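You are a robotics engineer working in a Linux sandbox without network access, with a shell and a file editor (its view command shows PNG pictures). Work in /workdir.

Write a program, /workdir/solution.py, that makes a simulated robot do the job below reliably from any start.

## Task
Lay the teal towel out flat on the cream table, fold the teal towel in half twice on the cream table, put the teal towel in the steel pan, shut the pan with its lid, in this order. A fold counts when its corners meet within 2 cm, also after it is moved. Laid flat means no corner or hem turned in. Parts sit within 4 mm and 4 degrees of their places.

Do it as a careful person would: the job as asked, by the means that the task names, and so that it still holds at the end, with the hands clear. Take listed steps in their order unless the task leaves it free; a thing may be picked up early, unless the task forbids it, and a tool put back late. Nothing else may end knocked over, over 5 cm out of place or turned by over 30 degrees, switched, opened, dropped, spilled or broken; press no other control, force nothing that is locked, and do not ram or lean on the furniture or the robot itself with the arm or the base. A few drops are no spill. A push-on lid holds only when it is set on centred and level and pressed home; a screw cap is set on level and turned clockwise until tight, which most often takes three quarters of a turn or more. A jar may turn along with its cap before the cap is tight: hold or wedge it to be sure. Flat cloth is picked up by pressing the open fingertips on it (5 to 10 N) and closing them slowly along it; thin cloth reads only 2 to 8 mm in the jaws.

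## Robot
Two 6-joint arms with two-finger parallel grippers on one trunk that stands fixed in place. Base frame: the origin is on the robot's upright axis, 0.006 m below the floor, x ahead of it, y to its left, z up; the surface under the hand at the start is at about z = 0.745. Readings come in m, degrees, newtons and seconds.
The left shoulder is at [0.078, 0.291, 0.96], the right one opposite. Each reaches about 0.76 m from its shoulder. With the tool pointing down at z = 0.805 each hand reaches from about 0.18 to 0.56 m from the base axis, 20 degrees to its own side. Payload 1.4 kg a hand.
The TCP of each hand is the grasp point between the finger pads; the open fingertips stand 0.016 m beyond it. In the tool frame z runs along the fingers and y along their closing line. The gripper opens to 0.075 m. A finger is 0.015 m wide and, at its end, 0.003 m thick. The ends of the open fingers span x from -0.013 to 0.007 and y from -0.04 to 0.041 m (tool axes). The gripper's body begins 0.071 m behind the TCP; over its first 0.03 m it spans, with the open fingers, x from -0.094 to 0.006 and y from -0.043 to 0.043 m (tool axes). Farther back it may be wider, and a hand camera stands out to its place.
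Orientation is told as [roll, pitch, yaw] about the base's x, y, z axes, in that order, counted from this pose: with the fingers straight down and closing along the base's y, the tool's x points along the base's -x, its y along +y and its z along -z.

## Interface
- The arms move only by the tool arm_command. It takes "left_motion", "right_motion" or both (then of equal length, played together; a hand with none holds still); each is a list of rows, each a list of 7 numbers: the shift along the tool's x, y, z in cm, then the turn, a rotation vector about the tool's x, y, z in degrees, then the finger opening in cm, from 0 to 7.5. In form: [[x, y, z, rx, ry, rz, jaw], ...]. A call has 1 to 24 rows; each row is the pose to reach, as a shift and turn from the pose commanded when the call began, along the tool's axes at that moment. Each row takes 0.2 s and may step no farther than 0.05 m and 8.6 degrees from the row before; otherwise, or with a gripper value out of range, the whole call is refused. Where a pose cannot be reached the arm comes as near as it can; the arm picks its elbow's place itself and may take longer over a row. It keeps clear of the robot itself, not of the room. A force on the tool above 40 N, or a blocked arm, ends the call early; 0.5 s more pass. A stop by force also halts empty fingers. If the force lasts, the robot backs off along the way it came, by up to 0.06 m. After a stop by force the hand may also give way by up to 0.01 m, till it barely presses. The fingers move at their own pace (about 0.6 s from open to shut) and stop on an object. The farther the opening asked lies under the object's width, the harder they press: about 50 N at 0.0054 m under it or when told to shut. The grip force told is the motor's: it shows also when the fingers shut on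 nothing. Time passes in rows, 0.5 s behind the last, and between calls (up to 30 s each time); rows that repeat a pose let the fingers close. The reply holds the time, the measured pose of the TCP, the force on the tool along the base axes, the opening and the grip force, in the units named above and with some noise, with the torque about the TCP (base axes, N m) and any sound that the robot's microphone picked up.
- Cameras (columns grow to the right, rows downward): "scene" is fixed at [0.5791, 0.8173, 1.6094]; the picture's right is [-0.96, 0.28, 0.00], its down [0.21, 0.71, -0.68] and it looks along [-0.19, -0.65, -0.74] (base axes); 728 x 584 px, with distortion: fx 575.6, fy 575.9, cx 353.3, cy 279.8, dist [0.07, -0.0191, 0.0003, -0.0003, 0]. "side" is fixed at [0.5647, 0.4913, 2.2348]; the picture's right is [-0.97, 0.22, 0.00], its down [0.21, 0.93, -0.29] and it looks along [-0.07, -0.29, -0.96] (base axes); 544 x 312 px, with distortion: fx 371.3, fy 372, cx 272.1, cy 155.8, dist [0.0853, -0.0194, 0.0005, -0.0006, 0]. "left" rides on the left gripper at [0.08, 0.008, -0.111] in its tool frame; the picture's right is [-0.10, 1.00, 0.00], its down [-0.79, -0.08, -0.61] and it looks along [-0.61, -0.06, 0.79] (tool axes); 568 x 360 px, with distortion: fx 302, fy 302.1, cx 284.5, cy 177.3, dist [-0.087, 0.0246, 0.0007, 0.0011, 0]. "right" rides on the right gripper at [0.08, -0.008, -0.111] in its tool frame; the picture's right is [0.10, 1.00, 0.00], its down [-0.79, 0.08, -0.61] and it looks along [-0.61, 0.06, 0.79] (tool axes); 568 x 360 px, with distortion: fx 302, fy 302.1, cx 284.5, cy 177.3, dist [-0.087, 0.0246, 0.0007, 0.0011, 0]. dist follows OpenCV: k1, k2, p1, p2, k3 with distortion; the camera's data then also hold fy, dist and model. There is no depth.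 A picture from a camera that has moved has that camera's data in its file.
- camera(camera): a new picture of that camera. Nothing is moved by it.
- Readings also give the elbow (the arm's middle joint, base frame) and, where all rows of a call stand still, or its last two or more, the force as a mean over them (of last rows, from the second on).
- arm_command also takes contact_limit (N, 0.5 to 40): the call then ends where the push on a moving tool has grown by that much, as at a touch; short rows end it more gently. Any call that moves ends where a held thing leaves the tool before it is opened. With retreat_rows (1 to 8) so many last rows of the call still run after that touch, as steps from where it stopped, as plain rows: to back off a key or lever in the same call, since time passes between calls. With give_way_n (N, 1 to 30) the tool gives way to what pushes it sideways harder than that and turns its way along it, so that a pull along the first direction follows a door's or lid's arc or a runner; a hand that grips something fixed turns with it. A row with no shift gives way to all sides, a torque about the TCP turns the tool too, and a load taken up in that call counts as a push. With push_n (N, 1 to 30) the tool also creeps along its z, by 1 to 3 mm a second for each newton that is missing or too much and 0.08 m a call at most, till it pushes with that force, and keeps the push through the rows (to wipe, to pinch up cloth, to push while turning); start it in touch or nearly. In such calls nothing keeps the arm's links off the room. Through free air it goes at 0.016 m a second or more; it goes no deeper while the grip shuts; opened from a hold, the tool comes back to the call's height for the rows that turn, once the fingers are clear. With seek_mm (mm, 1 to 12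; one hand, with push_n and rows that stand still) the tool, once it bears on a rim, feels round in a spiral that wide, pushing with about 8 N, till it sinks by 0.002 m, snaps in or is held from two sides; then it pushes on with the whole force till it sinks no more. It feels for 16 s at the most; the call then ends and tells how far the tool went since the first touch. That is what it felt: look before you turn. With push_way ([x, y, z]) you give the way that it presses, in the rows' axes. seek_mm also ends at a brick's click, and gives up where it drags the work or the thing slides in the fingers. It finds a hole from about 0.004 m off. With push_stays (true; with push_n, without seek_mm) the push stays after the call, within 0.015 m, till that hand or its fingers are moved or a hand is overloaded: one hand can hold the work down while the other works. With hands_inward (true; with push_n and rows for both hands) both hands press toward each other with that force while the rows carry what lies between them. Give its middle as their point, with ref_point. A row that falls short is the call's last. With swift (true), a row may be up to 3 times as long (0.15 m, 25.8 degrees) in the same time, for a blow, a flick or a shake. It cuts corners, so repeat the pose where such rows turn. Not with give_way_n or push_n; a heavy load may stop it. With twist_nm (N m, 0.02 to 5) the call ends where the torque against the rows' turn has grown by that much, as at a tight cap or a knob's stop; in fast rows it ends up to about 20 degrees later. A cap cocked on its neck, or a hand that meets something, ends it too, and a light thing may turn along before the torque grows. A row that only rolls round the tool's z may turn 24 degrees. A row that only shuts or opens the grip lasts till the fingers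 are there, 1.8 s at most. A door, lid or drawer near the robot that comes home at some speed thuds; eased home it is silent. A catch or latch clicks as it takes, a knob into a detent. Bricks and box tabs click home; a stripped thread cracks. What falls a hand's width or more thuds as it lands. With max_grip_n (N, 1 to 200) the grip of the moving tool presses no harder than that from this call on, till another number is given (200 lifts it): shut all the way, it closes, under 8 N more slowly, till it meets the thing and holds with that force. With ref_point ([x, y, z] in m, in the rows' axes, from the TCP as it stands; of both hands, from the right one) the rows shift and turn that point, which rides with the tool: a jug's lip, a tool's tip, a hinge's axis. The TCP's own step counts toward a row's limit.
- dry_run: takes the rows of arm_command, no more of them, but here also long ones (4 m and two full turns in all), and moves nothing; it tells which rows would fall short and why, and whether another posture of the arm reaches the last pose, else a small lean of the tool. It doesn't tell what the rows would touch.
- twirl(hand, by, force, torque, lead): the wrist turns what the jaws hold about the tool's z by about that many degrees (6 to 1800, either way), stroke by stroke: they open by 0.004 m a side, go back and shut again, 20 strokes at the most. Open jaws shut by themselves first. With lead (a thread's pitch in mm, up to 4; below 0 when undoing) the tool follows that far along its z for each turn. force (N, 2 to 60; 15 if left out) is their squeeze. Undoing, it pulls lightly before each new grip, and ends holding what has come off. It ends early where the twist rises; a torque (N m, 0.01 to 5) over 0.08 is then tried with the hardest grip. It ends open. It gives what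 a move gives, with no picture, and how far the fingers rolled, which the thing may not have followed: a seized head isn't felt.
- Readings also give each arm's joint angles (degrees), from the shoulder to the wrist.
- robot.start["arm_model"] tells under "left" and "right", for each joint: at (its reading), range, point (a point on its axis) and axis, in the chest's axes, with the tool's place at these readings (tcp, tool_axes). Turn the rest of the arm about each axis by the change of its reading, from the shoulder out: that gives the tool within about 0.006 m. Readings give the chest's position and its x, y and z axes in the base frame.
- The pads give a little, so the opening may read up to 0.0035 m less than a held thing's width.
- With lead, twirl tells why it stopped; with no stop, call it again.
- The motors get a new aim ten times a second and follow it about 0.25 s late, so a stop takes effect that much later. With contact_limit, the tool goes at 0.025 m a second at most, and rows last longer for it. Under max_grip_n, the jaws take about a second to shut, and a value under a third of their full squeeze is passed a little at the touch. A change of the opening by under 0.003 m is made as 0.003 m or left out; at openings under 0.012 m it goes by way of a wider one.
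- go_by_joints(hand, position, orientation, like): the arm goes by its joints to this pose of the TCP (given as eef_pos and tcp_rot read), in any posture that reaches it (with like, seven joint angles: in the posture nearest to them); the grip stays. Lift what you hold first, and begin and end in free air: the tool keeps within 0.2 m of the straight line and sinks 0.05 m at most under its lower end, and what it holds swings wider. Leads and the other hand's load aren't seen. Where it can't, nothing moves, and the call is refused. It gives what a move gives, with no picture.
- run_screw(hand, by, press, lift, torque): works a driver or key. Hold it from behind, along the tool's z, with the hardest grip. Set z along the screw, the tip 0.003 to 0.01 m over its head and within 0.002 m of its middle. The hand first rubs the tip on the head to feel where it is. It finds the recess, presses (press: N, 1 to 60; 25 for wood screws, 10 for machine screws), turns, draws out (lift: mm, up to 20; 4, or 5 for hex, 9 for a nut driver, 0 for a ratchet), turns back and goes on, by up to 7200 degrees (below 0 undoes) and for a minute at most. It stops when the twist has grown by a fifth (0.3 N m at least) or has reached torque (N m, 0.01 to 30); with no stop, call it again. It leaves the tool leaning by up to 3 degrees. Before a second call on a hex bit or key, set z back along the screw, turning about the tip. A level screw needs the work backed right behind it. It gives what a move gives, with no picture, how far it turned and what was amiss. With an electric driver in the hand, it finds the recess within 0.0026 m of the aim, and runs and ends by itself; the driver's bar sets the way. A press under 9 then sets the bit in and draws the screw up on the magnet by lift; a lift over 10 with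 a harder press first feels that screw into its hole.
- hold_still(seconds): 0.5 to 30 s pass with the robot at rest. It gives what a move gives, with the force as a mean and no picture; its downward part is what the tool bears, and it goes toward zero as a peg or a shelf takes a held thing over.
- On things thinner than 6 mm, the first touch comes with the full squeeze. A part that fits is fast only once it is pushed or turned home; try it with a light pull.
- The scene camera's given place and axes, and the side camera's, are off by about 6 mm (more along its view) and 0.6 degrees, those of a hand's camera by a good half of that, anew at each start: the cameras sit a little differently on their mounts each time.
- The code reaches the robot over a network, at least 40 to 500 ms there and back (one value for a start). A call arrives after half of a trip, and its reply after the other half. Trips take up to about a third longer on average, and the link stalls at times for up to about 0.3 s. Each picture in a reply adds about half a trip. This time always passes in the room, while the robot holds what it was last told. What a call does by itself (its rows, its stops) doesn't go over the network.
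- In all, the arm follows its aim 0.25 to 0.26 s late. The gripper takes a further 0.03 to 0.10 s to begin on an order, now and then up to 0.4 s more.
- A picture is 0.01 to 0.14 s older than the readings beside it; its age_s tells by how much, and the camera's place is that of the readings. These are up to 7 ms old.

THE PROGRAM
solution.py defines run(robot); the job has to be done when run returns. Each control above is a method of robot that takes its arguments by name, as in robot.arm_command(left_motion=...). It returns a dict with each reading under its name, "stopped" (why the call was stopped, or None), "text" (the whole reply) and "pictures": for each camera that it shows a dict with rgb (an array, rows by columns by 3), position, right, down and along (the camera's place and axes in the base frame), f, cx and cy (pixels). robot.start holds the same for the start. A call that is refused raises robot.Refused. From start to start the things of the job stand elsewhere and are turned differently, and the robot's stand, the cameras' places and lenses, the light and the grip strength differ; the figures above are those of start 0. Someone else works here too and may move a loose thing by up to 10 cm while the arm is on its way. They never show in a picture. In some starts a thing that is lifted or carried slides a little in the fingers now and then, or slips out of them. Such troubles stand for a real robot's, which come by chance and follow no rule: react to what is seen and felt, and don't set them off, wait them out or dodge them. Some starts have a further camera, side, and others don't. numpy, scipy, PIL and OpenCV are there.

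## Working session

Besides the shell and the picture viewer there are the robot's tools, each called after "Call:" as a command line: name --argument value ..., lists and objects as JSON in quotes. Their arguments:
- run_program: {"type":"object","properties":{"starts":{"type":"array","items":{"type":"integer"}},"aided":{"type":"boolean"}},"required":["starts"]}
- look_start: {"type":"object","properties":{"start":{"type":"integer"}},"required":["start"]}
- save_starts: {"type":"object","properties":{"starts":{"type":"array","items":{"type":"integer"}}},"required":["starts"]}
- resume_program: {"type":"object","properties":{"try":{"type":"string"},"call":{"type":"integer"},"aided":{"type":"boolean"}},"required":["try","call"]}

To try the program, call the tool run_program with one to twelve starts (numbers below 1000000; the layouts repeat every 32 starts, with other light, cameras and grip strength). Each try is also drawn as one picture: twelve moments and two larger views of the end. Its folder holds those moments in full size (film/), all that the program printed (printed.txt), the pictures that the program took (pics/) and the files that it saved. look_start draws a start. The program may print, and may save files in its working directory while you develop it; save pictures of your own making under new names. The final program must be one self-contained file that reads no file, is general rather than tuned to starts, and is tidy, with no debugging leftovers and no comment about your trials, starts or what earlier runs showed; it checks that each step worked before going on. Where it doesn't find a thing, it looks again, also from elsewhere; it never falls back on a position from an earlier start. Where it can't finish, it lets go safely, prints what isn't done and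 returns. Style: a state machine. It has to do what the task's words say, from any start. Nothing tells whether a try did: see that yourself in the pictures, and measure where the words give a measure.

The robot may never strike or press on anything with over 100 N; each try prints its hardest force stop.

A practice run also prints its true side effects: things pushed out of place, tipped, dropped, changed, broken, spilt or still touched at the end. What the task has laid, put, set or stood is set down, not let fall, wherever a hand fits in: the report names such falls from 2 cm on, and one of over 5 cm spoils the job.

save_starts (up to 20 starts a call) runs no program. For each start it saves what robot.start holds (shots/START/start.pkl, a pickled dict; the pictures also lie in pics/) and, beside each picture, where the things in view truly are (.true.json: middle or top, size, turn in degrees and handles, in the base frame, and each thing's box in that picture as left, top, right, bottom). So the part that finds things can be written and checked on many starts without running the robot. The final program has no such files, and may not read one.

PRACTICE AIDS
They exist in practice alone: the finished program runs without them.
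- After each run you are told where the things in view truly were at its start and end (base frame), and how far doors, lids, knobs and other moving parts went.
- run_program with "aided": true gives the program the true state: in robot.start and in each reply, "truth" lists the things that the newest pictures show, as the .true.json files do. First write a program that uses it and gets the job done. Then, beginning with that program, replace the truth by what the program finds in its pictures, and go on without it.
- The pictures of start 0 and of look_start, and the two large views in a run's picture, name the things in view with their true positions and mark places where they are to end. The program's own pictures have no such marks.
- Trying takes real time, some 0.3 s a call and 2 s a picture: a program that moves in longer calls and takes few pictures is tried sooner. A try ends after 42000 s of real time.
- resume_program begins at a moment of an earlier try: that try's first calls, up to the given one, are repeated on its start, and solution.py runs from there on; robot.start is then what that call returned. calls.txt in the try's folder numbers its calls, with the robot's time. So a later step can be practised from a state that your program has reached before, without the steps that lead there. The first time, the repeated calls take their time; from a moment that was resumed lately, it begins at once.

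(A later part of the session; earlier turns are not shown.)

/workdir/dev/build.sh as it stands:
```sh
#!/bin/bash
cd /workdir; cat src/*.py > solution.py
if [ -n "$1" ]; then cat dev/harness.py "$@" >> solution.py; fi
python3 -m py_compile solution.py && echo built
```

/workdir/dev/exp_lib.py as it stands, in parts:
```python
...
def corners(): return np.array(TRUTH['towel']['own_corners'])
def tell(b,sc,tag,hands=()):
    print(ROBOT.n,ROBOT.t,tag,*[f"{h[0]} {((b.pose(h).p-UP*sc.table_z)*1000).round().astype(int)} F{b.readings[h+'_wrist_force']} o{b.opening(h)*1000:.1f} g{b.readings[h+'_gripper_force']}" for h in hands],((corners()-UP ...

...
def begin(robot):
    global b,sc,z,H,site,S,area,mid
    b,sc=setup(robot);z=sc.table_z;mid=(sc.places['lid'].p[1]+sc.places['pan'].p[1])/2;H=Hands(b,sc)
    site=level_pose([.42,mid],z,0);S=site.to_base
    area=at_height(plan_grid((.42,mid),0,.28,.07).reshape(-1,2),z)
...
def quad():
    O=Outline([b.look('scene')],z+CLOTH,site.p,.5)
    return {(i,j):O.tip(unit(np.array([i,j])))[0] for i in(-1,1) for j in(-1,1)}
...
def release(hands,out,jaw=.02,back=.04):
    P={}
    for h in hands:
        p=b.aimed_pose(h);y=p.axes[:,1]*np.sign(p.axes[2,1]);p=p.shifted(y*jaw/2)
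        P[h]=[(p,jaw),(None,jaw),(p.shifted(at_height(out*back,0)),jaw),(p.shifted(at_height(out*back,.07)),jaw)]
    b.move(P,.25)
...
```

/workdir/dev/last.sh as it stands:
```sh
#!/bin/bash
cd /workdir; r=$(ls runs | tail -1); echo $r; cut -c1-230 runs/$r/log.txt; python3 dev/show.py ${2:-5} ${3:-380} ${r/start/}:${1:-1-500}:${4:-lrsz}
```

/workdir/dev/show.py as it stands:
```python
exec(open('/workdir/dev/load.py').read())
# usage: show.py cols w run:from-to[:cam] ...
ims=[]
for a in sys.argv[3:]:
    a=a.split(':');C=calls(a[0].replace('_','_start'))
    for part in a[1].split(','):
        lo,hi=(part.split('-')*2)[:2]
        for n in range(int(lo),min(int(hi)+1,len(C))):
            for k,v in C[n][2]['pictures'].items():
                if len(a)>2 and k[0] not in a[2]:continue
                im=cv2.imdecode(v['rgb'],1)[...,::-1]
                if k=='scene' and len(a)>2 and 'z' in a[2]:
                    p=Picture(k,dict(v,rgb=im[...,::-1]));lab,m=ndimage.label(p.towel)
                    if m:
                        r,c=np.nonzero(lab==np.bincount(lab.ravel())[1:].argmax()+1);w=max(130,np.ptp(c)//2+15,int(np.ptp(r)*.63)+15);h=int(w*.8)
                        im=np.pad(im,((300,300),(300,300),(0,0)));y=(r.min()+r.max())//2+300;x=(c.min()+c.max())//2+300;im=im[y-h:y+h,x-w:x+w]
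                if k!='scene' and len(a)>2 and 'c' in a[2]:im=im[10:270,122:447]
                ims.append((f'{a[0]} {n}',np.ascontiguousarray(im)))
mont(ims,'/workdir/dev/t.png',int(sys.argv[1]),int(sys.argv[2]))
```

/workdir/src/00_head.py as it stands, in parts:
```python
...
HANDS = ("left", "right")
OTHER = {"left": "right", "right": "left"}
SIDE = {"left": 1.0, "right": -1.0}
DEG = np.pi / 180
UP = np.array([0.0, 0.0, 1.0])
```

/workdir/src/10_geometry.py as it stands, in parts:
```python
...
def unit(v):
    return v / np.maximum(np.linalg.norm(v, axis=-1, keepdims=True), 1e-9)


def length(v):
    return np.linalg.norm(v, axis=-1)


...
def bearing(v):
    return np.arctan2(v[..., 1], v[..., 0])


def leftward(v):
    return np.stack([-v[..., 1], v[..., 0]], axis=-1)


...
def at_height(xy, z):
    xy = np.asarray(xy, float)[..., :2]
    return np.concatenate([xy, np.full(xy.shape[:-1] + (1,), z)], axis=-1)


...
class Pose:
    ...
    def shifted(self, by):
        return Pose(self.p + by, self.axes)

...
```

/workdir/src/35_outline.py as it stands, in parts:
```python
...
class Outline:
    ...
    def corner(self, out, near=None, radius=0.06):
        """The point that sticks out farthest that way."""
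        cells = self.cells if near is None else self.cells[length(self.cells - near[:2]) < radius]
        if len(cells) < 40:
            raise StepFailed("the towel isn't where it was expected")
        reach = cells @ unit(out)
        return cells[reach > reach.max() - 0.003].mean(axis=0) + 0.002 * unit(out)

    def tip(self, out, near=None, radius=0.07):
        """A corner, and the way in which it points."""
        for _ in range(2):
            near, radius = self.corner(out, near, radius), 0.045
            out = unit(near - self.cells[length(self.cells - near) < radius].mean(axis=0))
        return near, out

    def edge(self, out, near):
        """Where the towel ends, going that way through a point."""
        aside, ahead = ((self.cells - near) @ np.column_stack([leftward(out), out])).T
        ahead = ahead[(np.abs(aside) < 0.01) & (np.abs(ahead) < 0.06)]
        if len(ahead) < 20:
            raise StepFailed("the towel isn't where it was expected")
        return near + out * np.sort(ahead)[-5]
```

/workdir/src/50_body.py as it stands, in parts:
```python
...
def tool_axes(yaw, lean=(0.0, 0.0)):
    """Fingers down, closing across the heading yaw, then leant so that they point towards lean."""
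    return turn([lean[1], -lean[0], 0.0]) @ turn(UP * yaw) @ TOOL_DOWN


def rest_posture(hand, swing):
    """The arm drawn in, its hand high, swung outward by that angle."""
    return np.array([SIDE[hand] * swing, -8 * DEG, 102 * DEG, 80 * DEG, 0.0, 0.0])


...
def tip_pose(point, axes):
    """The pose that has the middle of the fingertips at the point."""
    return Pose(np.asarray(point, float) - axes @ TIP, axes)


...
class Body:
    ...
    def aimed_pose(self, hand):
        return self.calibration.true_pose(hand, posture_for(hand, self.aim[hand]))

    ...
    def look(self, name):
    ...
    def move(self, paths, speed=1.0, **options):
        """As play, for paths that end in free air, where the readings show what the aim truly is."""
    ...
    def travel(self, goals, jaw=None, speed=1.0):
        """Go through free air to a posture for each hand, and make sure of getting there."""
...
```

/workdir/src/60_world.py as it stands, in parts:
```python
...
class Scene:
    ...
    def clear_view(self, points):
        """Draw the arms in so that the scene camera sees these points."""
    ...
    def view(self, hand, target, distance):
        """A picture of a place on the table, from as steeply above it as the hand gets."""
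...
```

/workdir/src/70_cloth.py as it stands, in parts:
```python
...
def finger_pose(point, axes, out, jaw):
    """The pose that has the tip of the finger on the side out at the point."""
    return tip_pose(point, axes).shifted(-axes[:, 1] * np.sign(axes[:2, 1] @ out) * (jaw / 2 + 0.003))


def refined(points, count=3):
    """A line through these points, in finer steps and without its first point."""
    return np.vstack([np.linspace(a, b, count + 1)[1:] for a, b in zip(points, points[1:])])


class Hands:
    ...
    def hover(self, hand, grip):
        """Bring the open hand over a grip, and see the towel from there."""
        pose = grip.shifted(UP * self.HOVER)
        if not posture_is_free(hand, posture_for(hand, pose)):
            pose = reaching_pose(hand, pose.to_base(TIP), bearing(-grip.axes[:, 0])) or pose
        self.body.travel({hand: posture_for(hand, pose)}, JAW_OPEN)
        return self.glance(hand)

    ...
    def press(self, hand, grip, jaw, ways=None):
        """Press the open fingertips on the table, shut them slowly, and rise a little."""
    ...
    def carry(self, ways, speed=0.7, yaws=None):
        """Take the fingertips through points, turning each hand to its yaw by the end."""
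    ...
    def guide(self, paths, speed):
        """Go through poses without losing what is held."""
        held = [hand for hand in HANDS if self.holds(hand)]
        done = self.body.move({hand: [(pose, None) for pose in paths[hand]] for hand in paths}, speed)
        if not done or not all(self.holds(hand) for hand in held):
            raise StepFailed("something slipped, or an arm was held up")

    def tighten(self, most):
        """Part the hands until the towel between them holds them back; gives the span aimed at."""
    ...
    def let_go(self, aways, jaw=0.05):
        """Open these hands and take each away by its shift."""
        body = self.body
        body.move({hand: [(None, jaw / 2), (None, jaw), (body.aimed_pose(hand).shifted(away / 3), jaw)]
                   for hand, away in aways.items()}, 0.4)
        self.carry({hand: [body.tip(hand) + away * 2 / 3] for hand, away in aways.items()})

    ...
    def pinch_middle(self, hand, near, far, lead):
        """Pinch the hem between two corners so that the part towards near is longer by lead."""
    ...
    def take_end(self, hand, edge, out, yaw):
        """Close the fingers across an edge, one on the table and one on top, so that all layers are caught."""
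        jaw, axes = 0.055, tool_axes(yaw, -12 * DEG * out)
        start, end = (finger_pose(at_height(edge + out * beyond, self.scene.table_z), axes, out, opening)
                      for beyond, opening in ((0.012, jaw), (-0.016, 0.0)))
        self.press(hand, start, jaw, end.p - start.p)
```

View /workdir/dev/t.png

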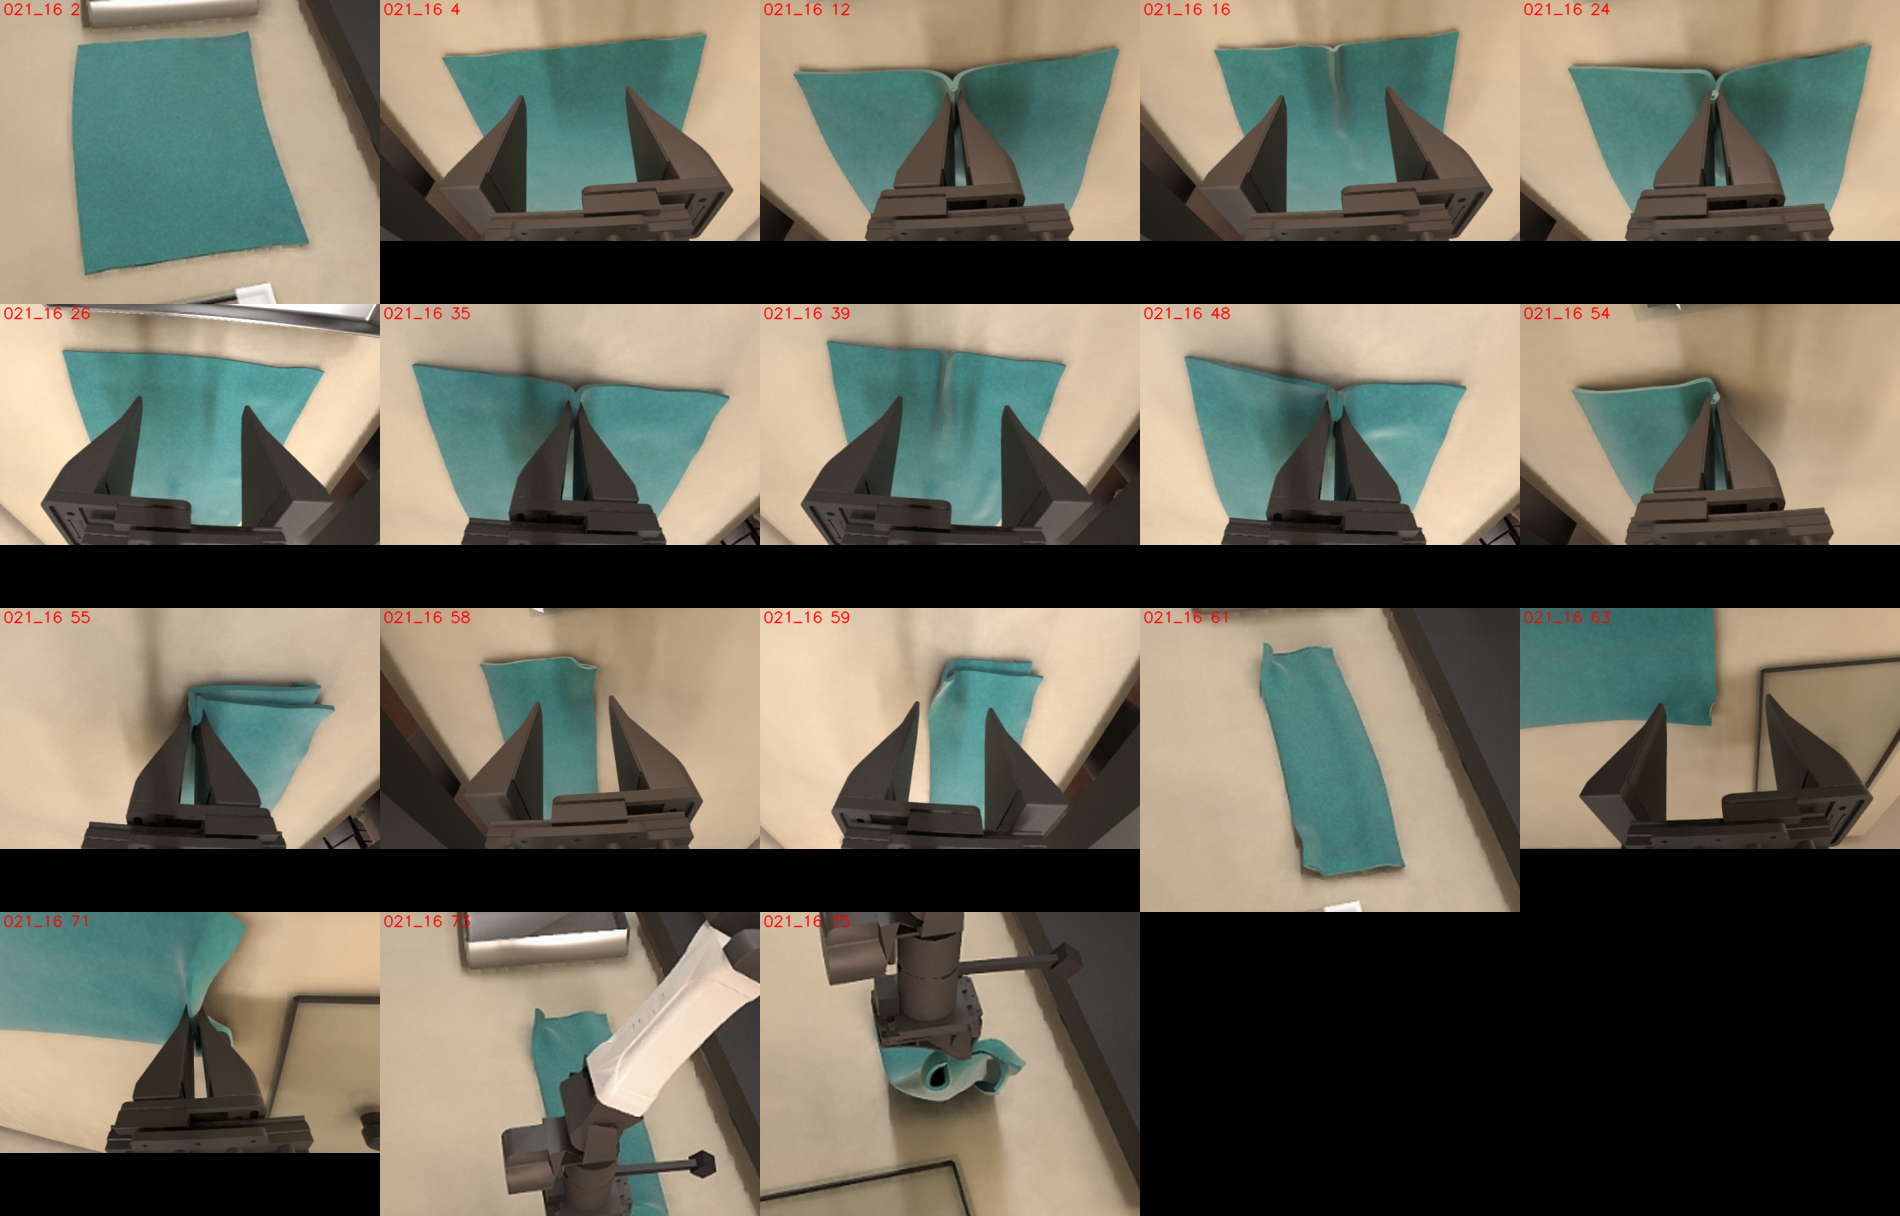

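```bash
cd /workdir && cat > dev/exp_c.py <<'E'

def fold1(x_crease=.27,ymid=None):
    Q=quad()
    for h in HANDS:
        s=int(SIDE[h]);H.pinch_middle(h,Q[-1,s],Q[1,s],.004);tell(b,sc,'pinched',[h])
    span=length(b.tip('left')-b.tip('right'))
    def both(*steps): return {h:np.array([[x_crease+x,(mid if ymid is None else ymid)+SIDE[h]*span/2,z+zz] for x,zz in steps]) for h in HANDS}
    H.carry(both((.17,.12),(.22,.2)),.5,{h:-SIDE[h]*np.pi/2 for h in HANDS});span=H.tighten(.46)-.008;b.look('scene');tell(b,sc,'hang',HANDS)
    H.carry(both((.26,.14),(.19,.115),(.12,.08),(.05,.04),(0,.012)),.4);[b.look(h) for h in HANDS];tell(b,sc,'down',HANDS)
    H.let_go({h:np.array([0,SIDE[h]*.01,.1]) for h in HANDS});[b.look(h) for h in HANDS]
    sc.clear_view(area);Q=quad();tell(b,sc,'laid')
    return Q
def fold2(Q,h='left',tilt=30,drag=.16):
    s=int(SIDE[h]);o=OTHER[h];out=unit(Q[1,s]-Q[1,-s]);v=s*leftward(out);yaw=bearing(-v);A=.06
    O=H.hover(h,tip_pose(at_height(Q[1,s]+v*A,z),tool_axes(yaw)));c=O.corner(out-v,Q[1,s]);e=O.edge(out,c+v*A);print('corner',c,e)
    H.take_end(h,e,out,yaw);b.look(h);tell(b,sc,'up',[h])
    def go(steps,speed=.5):
        K=refined(np.array([np.r_[xy,hh,t] for xy,hh,t in steps]));H.guide({h:[tip_pose(at_height(k[:2],z+k[2]),tool_axes(yaw,-out*k[3]*DEG)) for k in K]},speed)
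    a=b.tip(h)[:2];top=(a+out*.09,.21,0);go([(a,.025,12),(a+out*.02,.03,12)])
    go([(a+out*.02,.03,12),(a+out*.04,.11,12),top]);b.look('scene');b.look(h);tell(b,sc,'high',[h])
    k=np.argsort(corners()[:,2])[:2];f=corners()[k,:2].mean(0)+v*A+out*.024
    go([top,(f+out*.12,.14,-.4*tilt),(f+out*.04,.07,-.8*tilt)],.4);b.look(h);go([(f+out*.04,.07,-.8*tilt),(f+out*.005,.035,-tilt),(f,.02,-tilt)],.4);b.look(h);tell(b,sc,'down',[h]);release([h],-out,.025,.035);b.look(h)
    sc.clear_view(area);Q=quad();tell(b,sc,'laid')
    return Q
@logged
def run(robot):
    begin(robot);fold2(fold1())
E
dev/build.sh dev/state.py dev/exp_lib.py dev/exp_c.py
```

```text
built
```

Call:
resume_program --try "010_start16" --call 160 --aided true

```text
start 16: the program ran to its end; ended at 348 s after 68 calls; force stops 0; side effects: face towel is still touched; picture: runs/022_start16/film.png
truly, at the start (base frame, m): teal towel middle [0.424, -0.037, 0.768], its own corners [[0.522, -0.009, 0.749], [0.395, -0.115, 0.747], [0.477, -0.102, 0.764], [0.356, 0.097, 0.748]], 25% lying open; cream table top [0.504, -0.022, 0.745], turned -89.0 degrees; steel pan top [0.384, -0.343, 0.749], turned 87.0 degrees; steel pan middle [0.384, -0.343, 0.775], turned 87.0 degrees; clear pan lid middle [0.496, 0.428, 0.765], turned -89.0 degrees
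truly, at the end (base frame, m): teal towel middle [0.354, 0.123, 0.758], its own corners [[0.408, 0.068, 0.774], [0.415, 0.022, 0.747], [0.421, 0.02, 0.753], [0.41, 0.059, 0.796]], 25% lying open; cream table top [0.504, -0.022, 0.745], turned -89.0 degrees; steel pan top [0.343, -0.43, 0.749], turned 88.0 degrees; steel pan middle [0.343, -0.43, 0.775], turned 88.0 degrees; clear pan lid middle [0.496, 0.428, 0.765], turned -89.0 degrees
File "solution.py", line 753, in play
    end = start if pose is None else self.as_read(hand, pose)
                                     ~~~~~~~~~~~~^^^^^^^^^^^^
  File "solution.py", line 720, in as_read
    raise StepFailed("a place is out of reach")
<run_path>.StepFailed: a place is out of reach
```

```bash
cd /workdir && dev/last.sh 1-500 6 320 lrszc
```

```text
022_start16
miss left 0.004328687064799181 [0.005 0.002]
12 276.7 pinched l [436 239  35] F[-0.5, 0.5, -1.5] o4.2 g38.3 [[313, 268, 5], [272, -174, 8], [565, -193, 3], [559, 254, 3]] 0.95
miss right 0.006501944695353399 [ 0.005 -0.003]
miss right -0.0019388437994683726 [ 0.003 -0.001]
35 304.1 pinched r [ 420 -169   33] F[-0.5, 0.2, -1.9] o5.8 g39.9 [[311, 261, 4], [310, -183, 9], [528, -199, 3], [565, 246, 3]] 0.87
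40 309.6 hang l [491 255 211] F[0.2, -1.9, -0.5] o4.2 g38.3 r [ 489 -166  213] F[1.3, 3.5, 1.3] o5.5 g38.7 [[489, 260, 64], [469, -181, 87], [485, -187, 89], [503, 256, 67]] 0.1
44 317.0 down l [281 252  28] F[0.5, -2.0, -1.6] o4.2 g38.3 r [ 287 -162   32] F[2.7, 2.0, 2.6] o5.8 g40.4 [[410, 264, 3], [393, -183, 2], [398, -185, 8], [414, 259, 11]] 0.47
50 326.2 laid [[410, 264, 3], [397, -182, 2], [403, -185, 8], [414, 259, 11]] 0.51
corner [0.417 0.258] [0.357 0.262]
60 337.8 up l [356 240  44] F[3.3, 1.3, -2.2] o10.4 g33.6 [[405, 253, 24], [402, -173, 2], [408, -176, 8], [408, 258, 45]] 0.49
64 342.1 high l [357 323 224] F[3.1, -0.6, 0.4] o10.4 g33.7 [[406, 336, 205], [415, 23, 2], [421, 21, 8], [407, 340, 228]] 0.36
68 348.3 down l [359  43  36] F[-1.8, 4.1, 1.5] o10.8 g34.8 [[408, 68, 29], [415, 22, 2], [421, 20, 8], [410, 59, 51]] 0.25
Traceback (most recent call last):
  File "solution.py", line 1139, in go
    ROBOT = Logged(robot); fn(ROBOT)
                           ~~^^^^^^^
  File "solution.py", line 1269, in run
    begin(robot);fold2(fold1())
                 ~~~~~^^^^^^^^^
  File "solution.py", line 1264, in fold2
    go([top,(f+out*.12,.14,-.4*tilt),(f+out*.04,.07,-.8*tilt)],.4);b.look(h);go([(f+out*.04,.07,-.8*tilt),(f+out*.005,.035,-tilt),(f,.02,-tilt)],.4);b.look(h);tell(b,sc,'down',[h]);release([h],-out,.025,.035);b.look(h)
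                                                                                                                                                                                     ~~~~~~~^^^^^^^^^^^^^^^^^^^^
  File "solution.py", line 1210, in release
    b.move(P,.25)
    ~~~~~~^^^^^^^
  File "solution.py", line 738, in move
    done = self.play(paths, speed, **options)
  File "solution.py", line 753, in play
    end = start if pose is None else self.as_read(hand, pose)
                                     ~~~~~~~~~~~~^^^^^^^^^^^^
  File "solution.py", line 720, in as_read
    raise StepFailed("a place is out of reach")
<run_path>.StepFailed: a place is out of reach
real 236 cpu 1
```

View /workdir/dev/t.png

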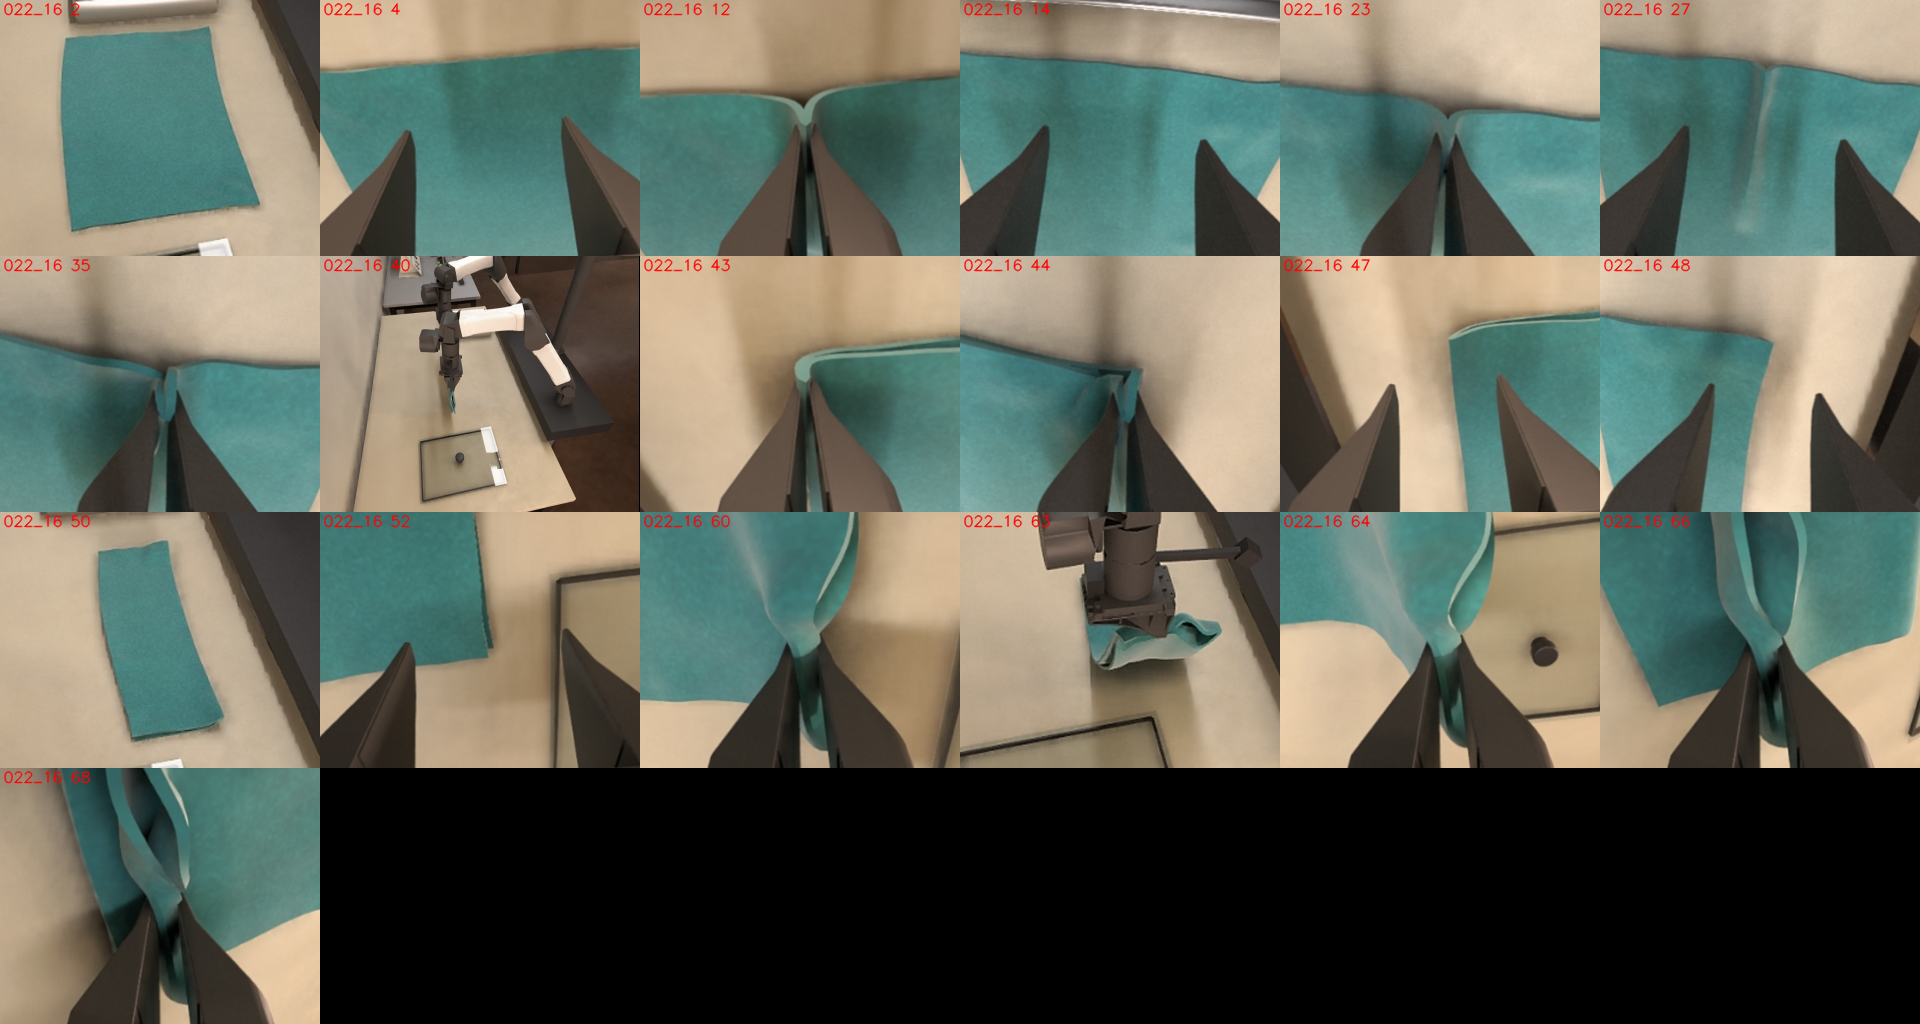

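```bash
cd /workdir && cat > dev/exp_d.py <<'E'
def fold2(Q,h='left',tilt=20):
    s=int(SIDE[h]);o=OTHER[h];out=unit(Q[1,s]-Q[1,-s]);v=s*leftward(out);yaw=bearing(-v);A=.06
    O=H.hover(h,tip_pose(at_height(Q[1,s]+v*A,z),tool_axes(yaw)));c=O.corner(out-v,Q[1,s]);e=O.edge(out,c+v*A);print('corner',c,e)
    jaw, axes = 0.048, tool_axes(yaw, -9 * DEG * out)
    start, end = (finger_pose(at_height(e + out * beyond, z), axes, out, opening) for beyond, opening in ((0.012, jaw), (-0.032, 0.0)))
    H.press(h, start, jaw, end.p - start.p)
    b.look(h);tell(b,sc,'up',[h]);sc.view(o,e,.3)
    def go(steps,speed=.5,jaw=None):
        K=refined(np.array([np.r_[xy,hh,t] for xy,hh,t in steps]));b.move({h:[(tip_pose(at_height(k[:2],z+k[2]),tool_axes(yaw,-out*k[3]*DEG)),jaw) for k in K]},speed)
    b.travel({o:rest_posture(o,10*DEG)})
    a=b.tip(h)[:2];top=(a+out*.12,.21,0)
    go([(a,.025,9),(a+out*.02,.03,9),(a+out*.05,.11,9),top]);b.look('scene');b.look(h);tell(b,sc,'high',[h])
    k=np.argsort(corners()[:,2])[:2];f=corners()[k,:2].mean(0)+v*A+out*.036
    go([top,(f+out*.12,.14,-.4*tilt),(f+out*.04,.07,-.8*tilt),(f+out*.005,.035,-tilt),(f,.02,-tilt)],.4);b.look(h);b.look('scene');tell(b,sc,'down',[h])
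    p=b.aimed_pose(h).shifted(at_height(-out*.02,0));b.move({h:[(p,.045),(None,.045)]},.25);b.look(h);b.look('scene');tell(b,sc,'open',[h])
    go([(f-out*.02,.02,-tilt),(f-out*.06,.024,-8)],.25);b.look(h);tell(b,sc,'swept',[h]);H.carry({h:[b.tip(h)+UP*.08]});b.look(h)
    sc.view(o,f,.3);sc.clear_view(area);Q=quad();tell(b,sc,'laid')
    return Q
@logged
def run(robot):
    begin(robot);fold2(quad())
E
dev/build.sh dev/state.py dev/exp_lib.py dev/exp_d.py
```

```text
built
```

Call:
resume_program --try "022_start16" --call 210 --aided true

```text
start 16: the program ran to its end; ended at 363 s after 31 calls; force stops 0; side effects: none; picture: runs/023_start16/film.png
truly, at the start (base frame, m): teal towel middle [0.424, -0.037, 0.768], its own corners [[0.522, -0.009, 0.749], [0.395, -0.115, 0.747], [0.477, -0.102, 0.764], [0.356, 0.097, 0.748]], 25% lying open; cream table top [0.504, -0.022, 0.745], turned -89.0 degrees; steel pan top [0.384, -0.343, 0.749], turned 87.0 degrees; steel pan middle [0.384, -0.343, 0.775], turned 87.0 degrees; clear pan lid middle [0.496, 0.428, 0.765], turned -89.0 degrees
truly, at the end (base frame, m): teal towel middle [0.357, 0.151, 0.756], its own corners [[0.411, 0.045, 0.769], [0.416, 0.048, 0.747], [0.422, 0.046, 0.753], [0.417, 0.03, 0.76]], 27% lying open; cream table top [0.504, -0.022, 0.745], turned -89.0 degrees; steel pan top [0.343, -0.43, 0.749], turned 88.0 degrees; steel pan middle [0.343, -0.43, 0.775], turned 88.0 degrees; clear pan lid middle [0.496, 0.428, 0.765], turned -89.0 degrees
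```

```bash
cd /workdir && dev/last.sh 1-500 5 380 lrsz
```

```text
023_start16
corner [0.417 0.259] [0.357 0.262]
12 338.7 up l [355 234  42] F[-0.4, -0.3, -1.0] o11.6 g34.0 [[404, 246, 19], [399, -179, 2], [405, -181, 8], [408, 254, 41]] 0.49
18 349.3 high l [358 349 223] F[4.0, -0.5, 0.6] o11.6 g33.1 [[408, 360, 201], [416, 48, 2], [422, 46, 8], [410, 368, 225]] 0.36
21 354.3 down l [357  81  39] F[-3.8, 4.6, 1.4] o11.3 g32.6 [[406, 103, 28], [416, 48, 2], [422, 46, 8], [409, 99, 51]] 0.26
24 355.6 open l [359  59  37] F[-1.8, 2.4, 0.2] o45.3 g0.0 [[411, 47, 30], [416, 48, 2], [422, 46, 8], [416, 32, 22]] 0.27
26 357.6 swept l [358  23  39] F[3.8, -4.5, -1.5] o45.3 g0.0 [[411, 45, 23], [416, 48, 2], [423, 46, 8], [417, 30, 15]] 0.27
31 363.4 laid [[411, 45, 24], [416, 48, 2], [422, 46, 8], [417, 30, 15]] 0.27
real 84 cpu 1
```

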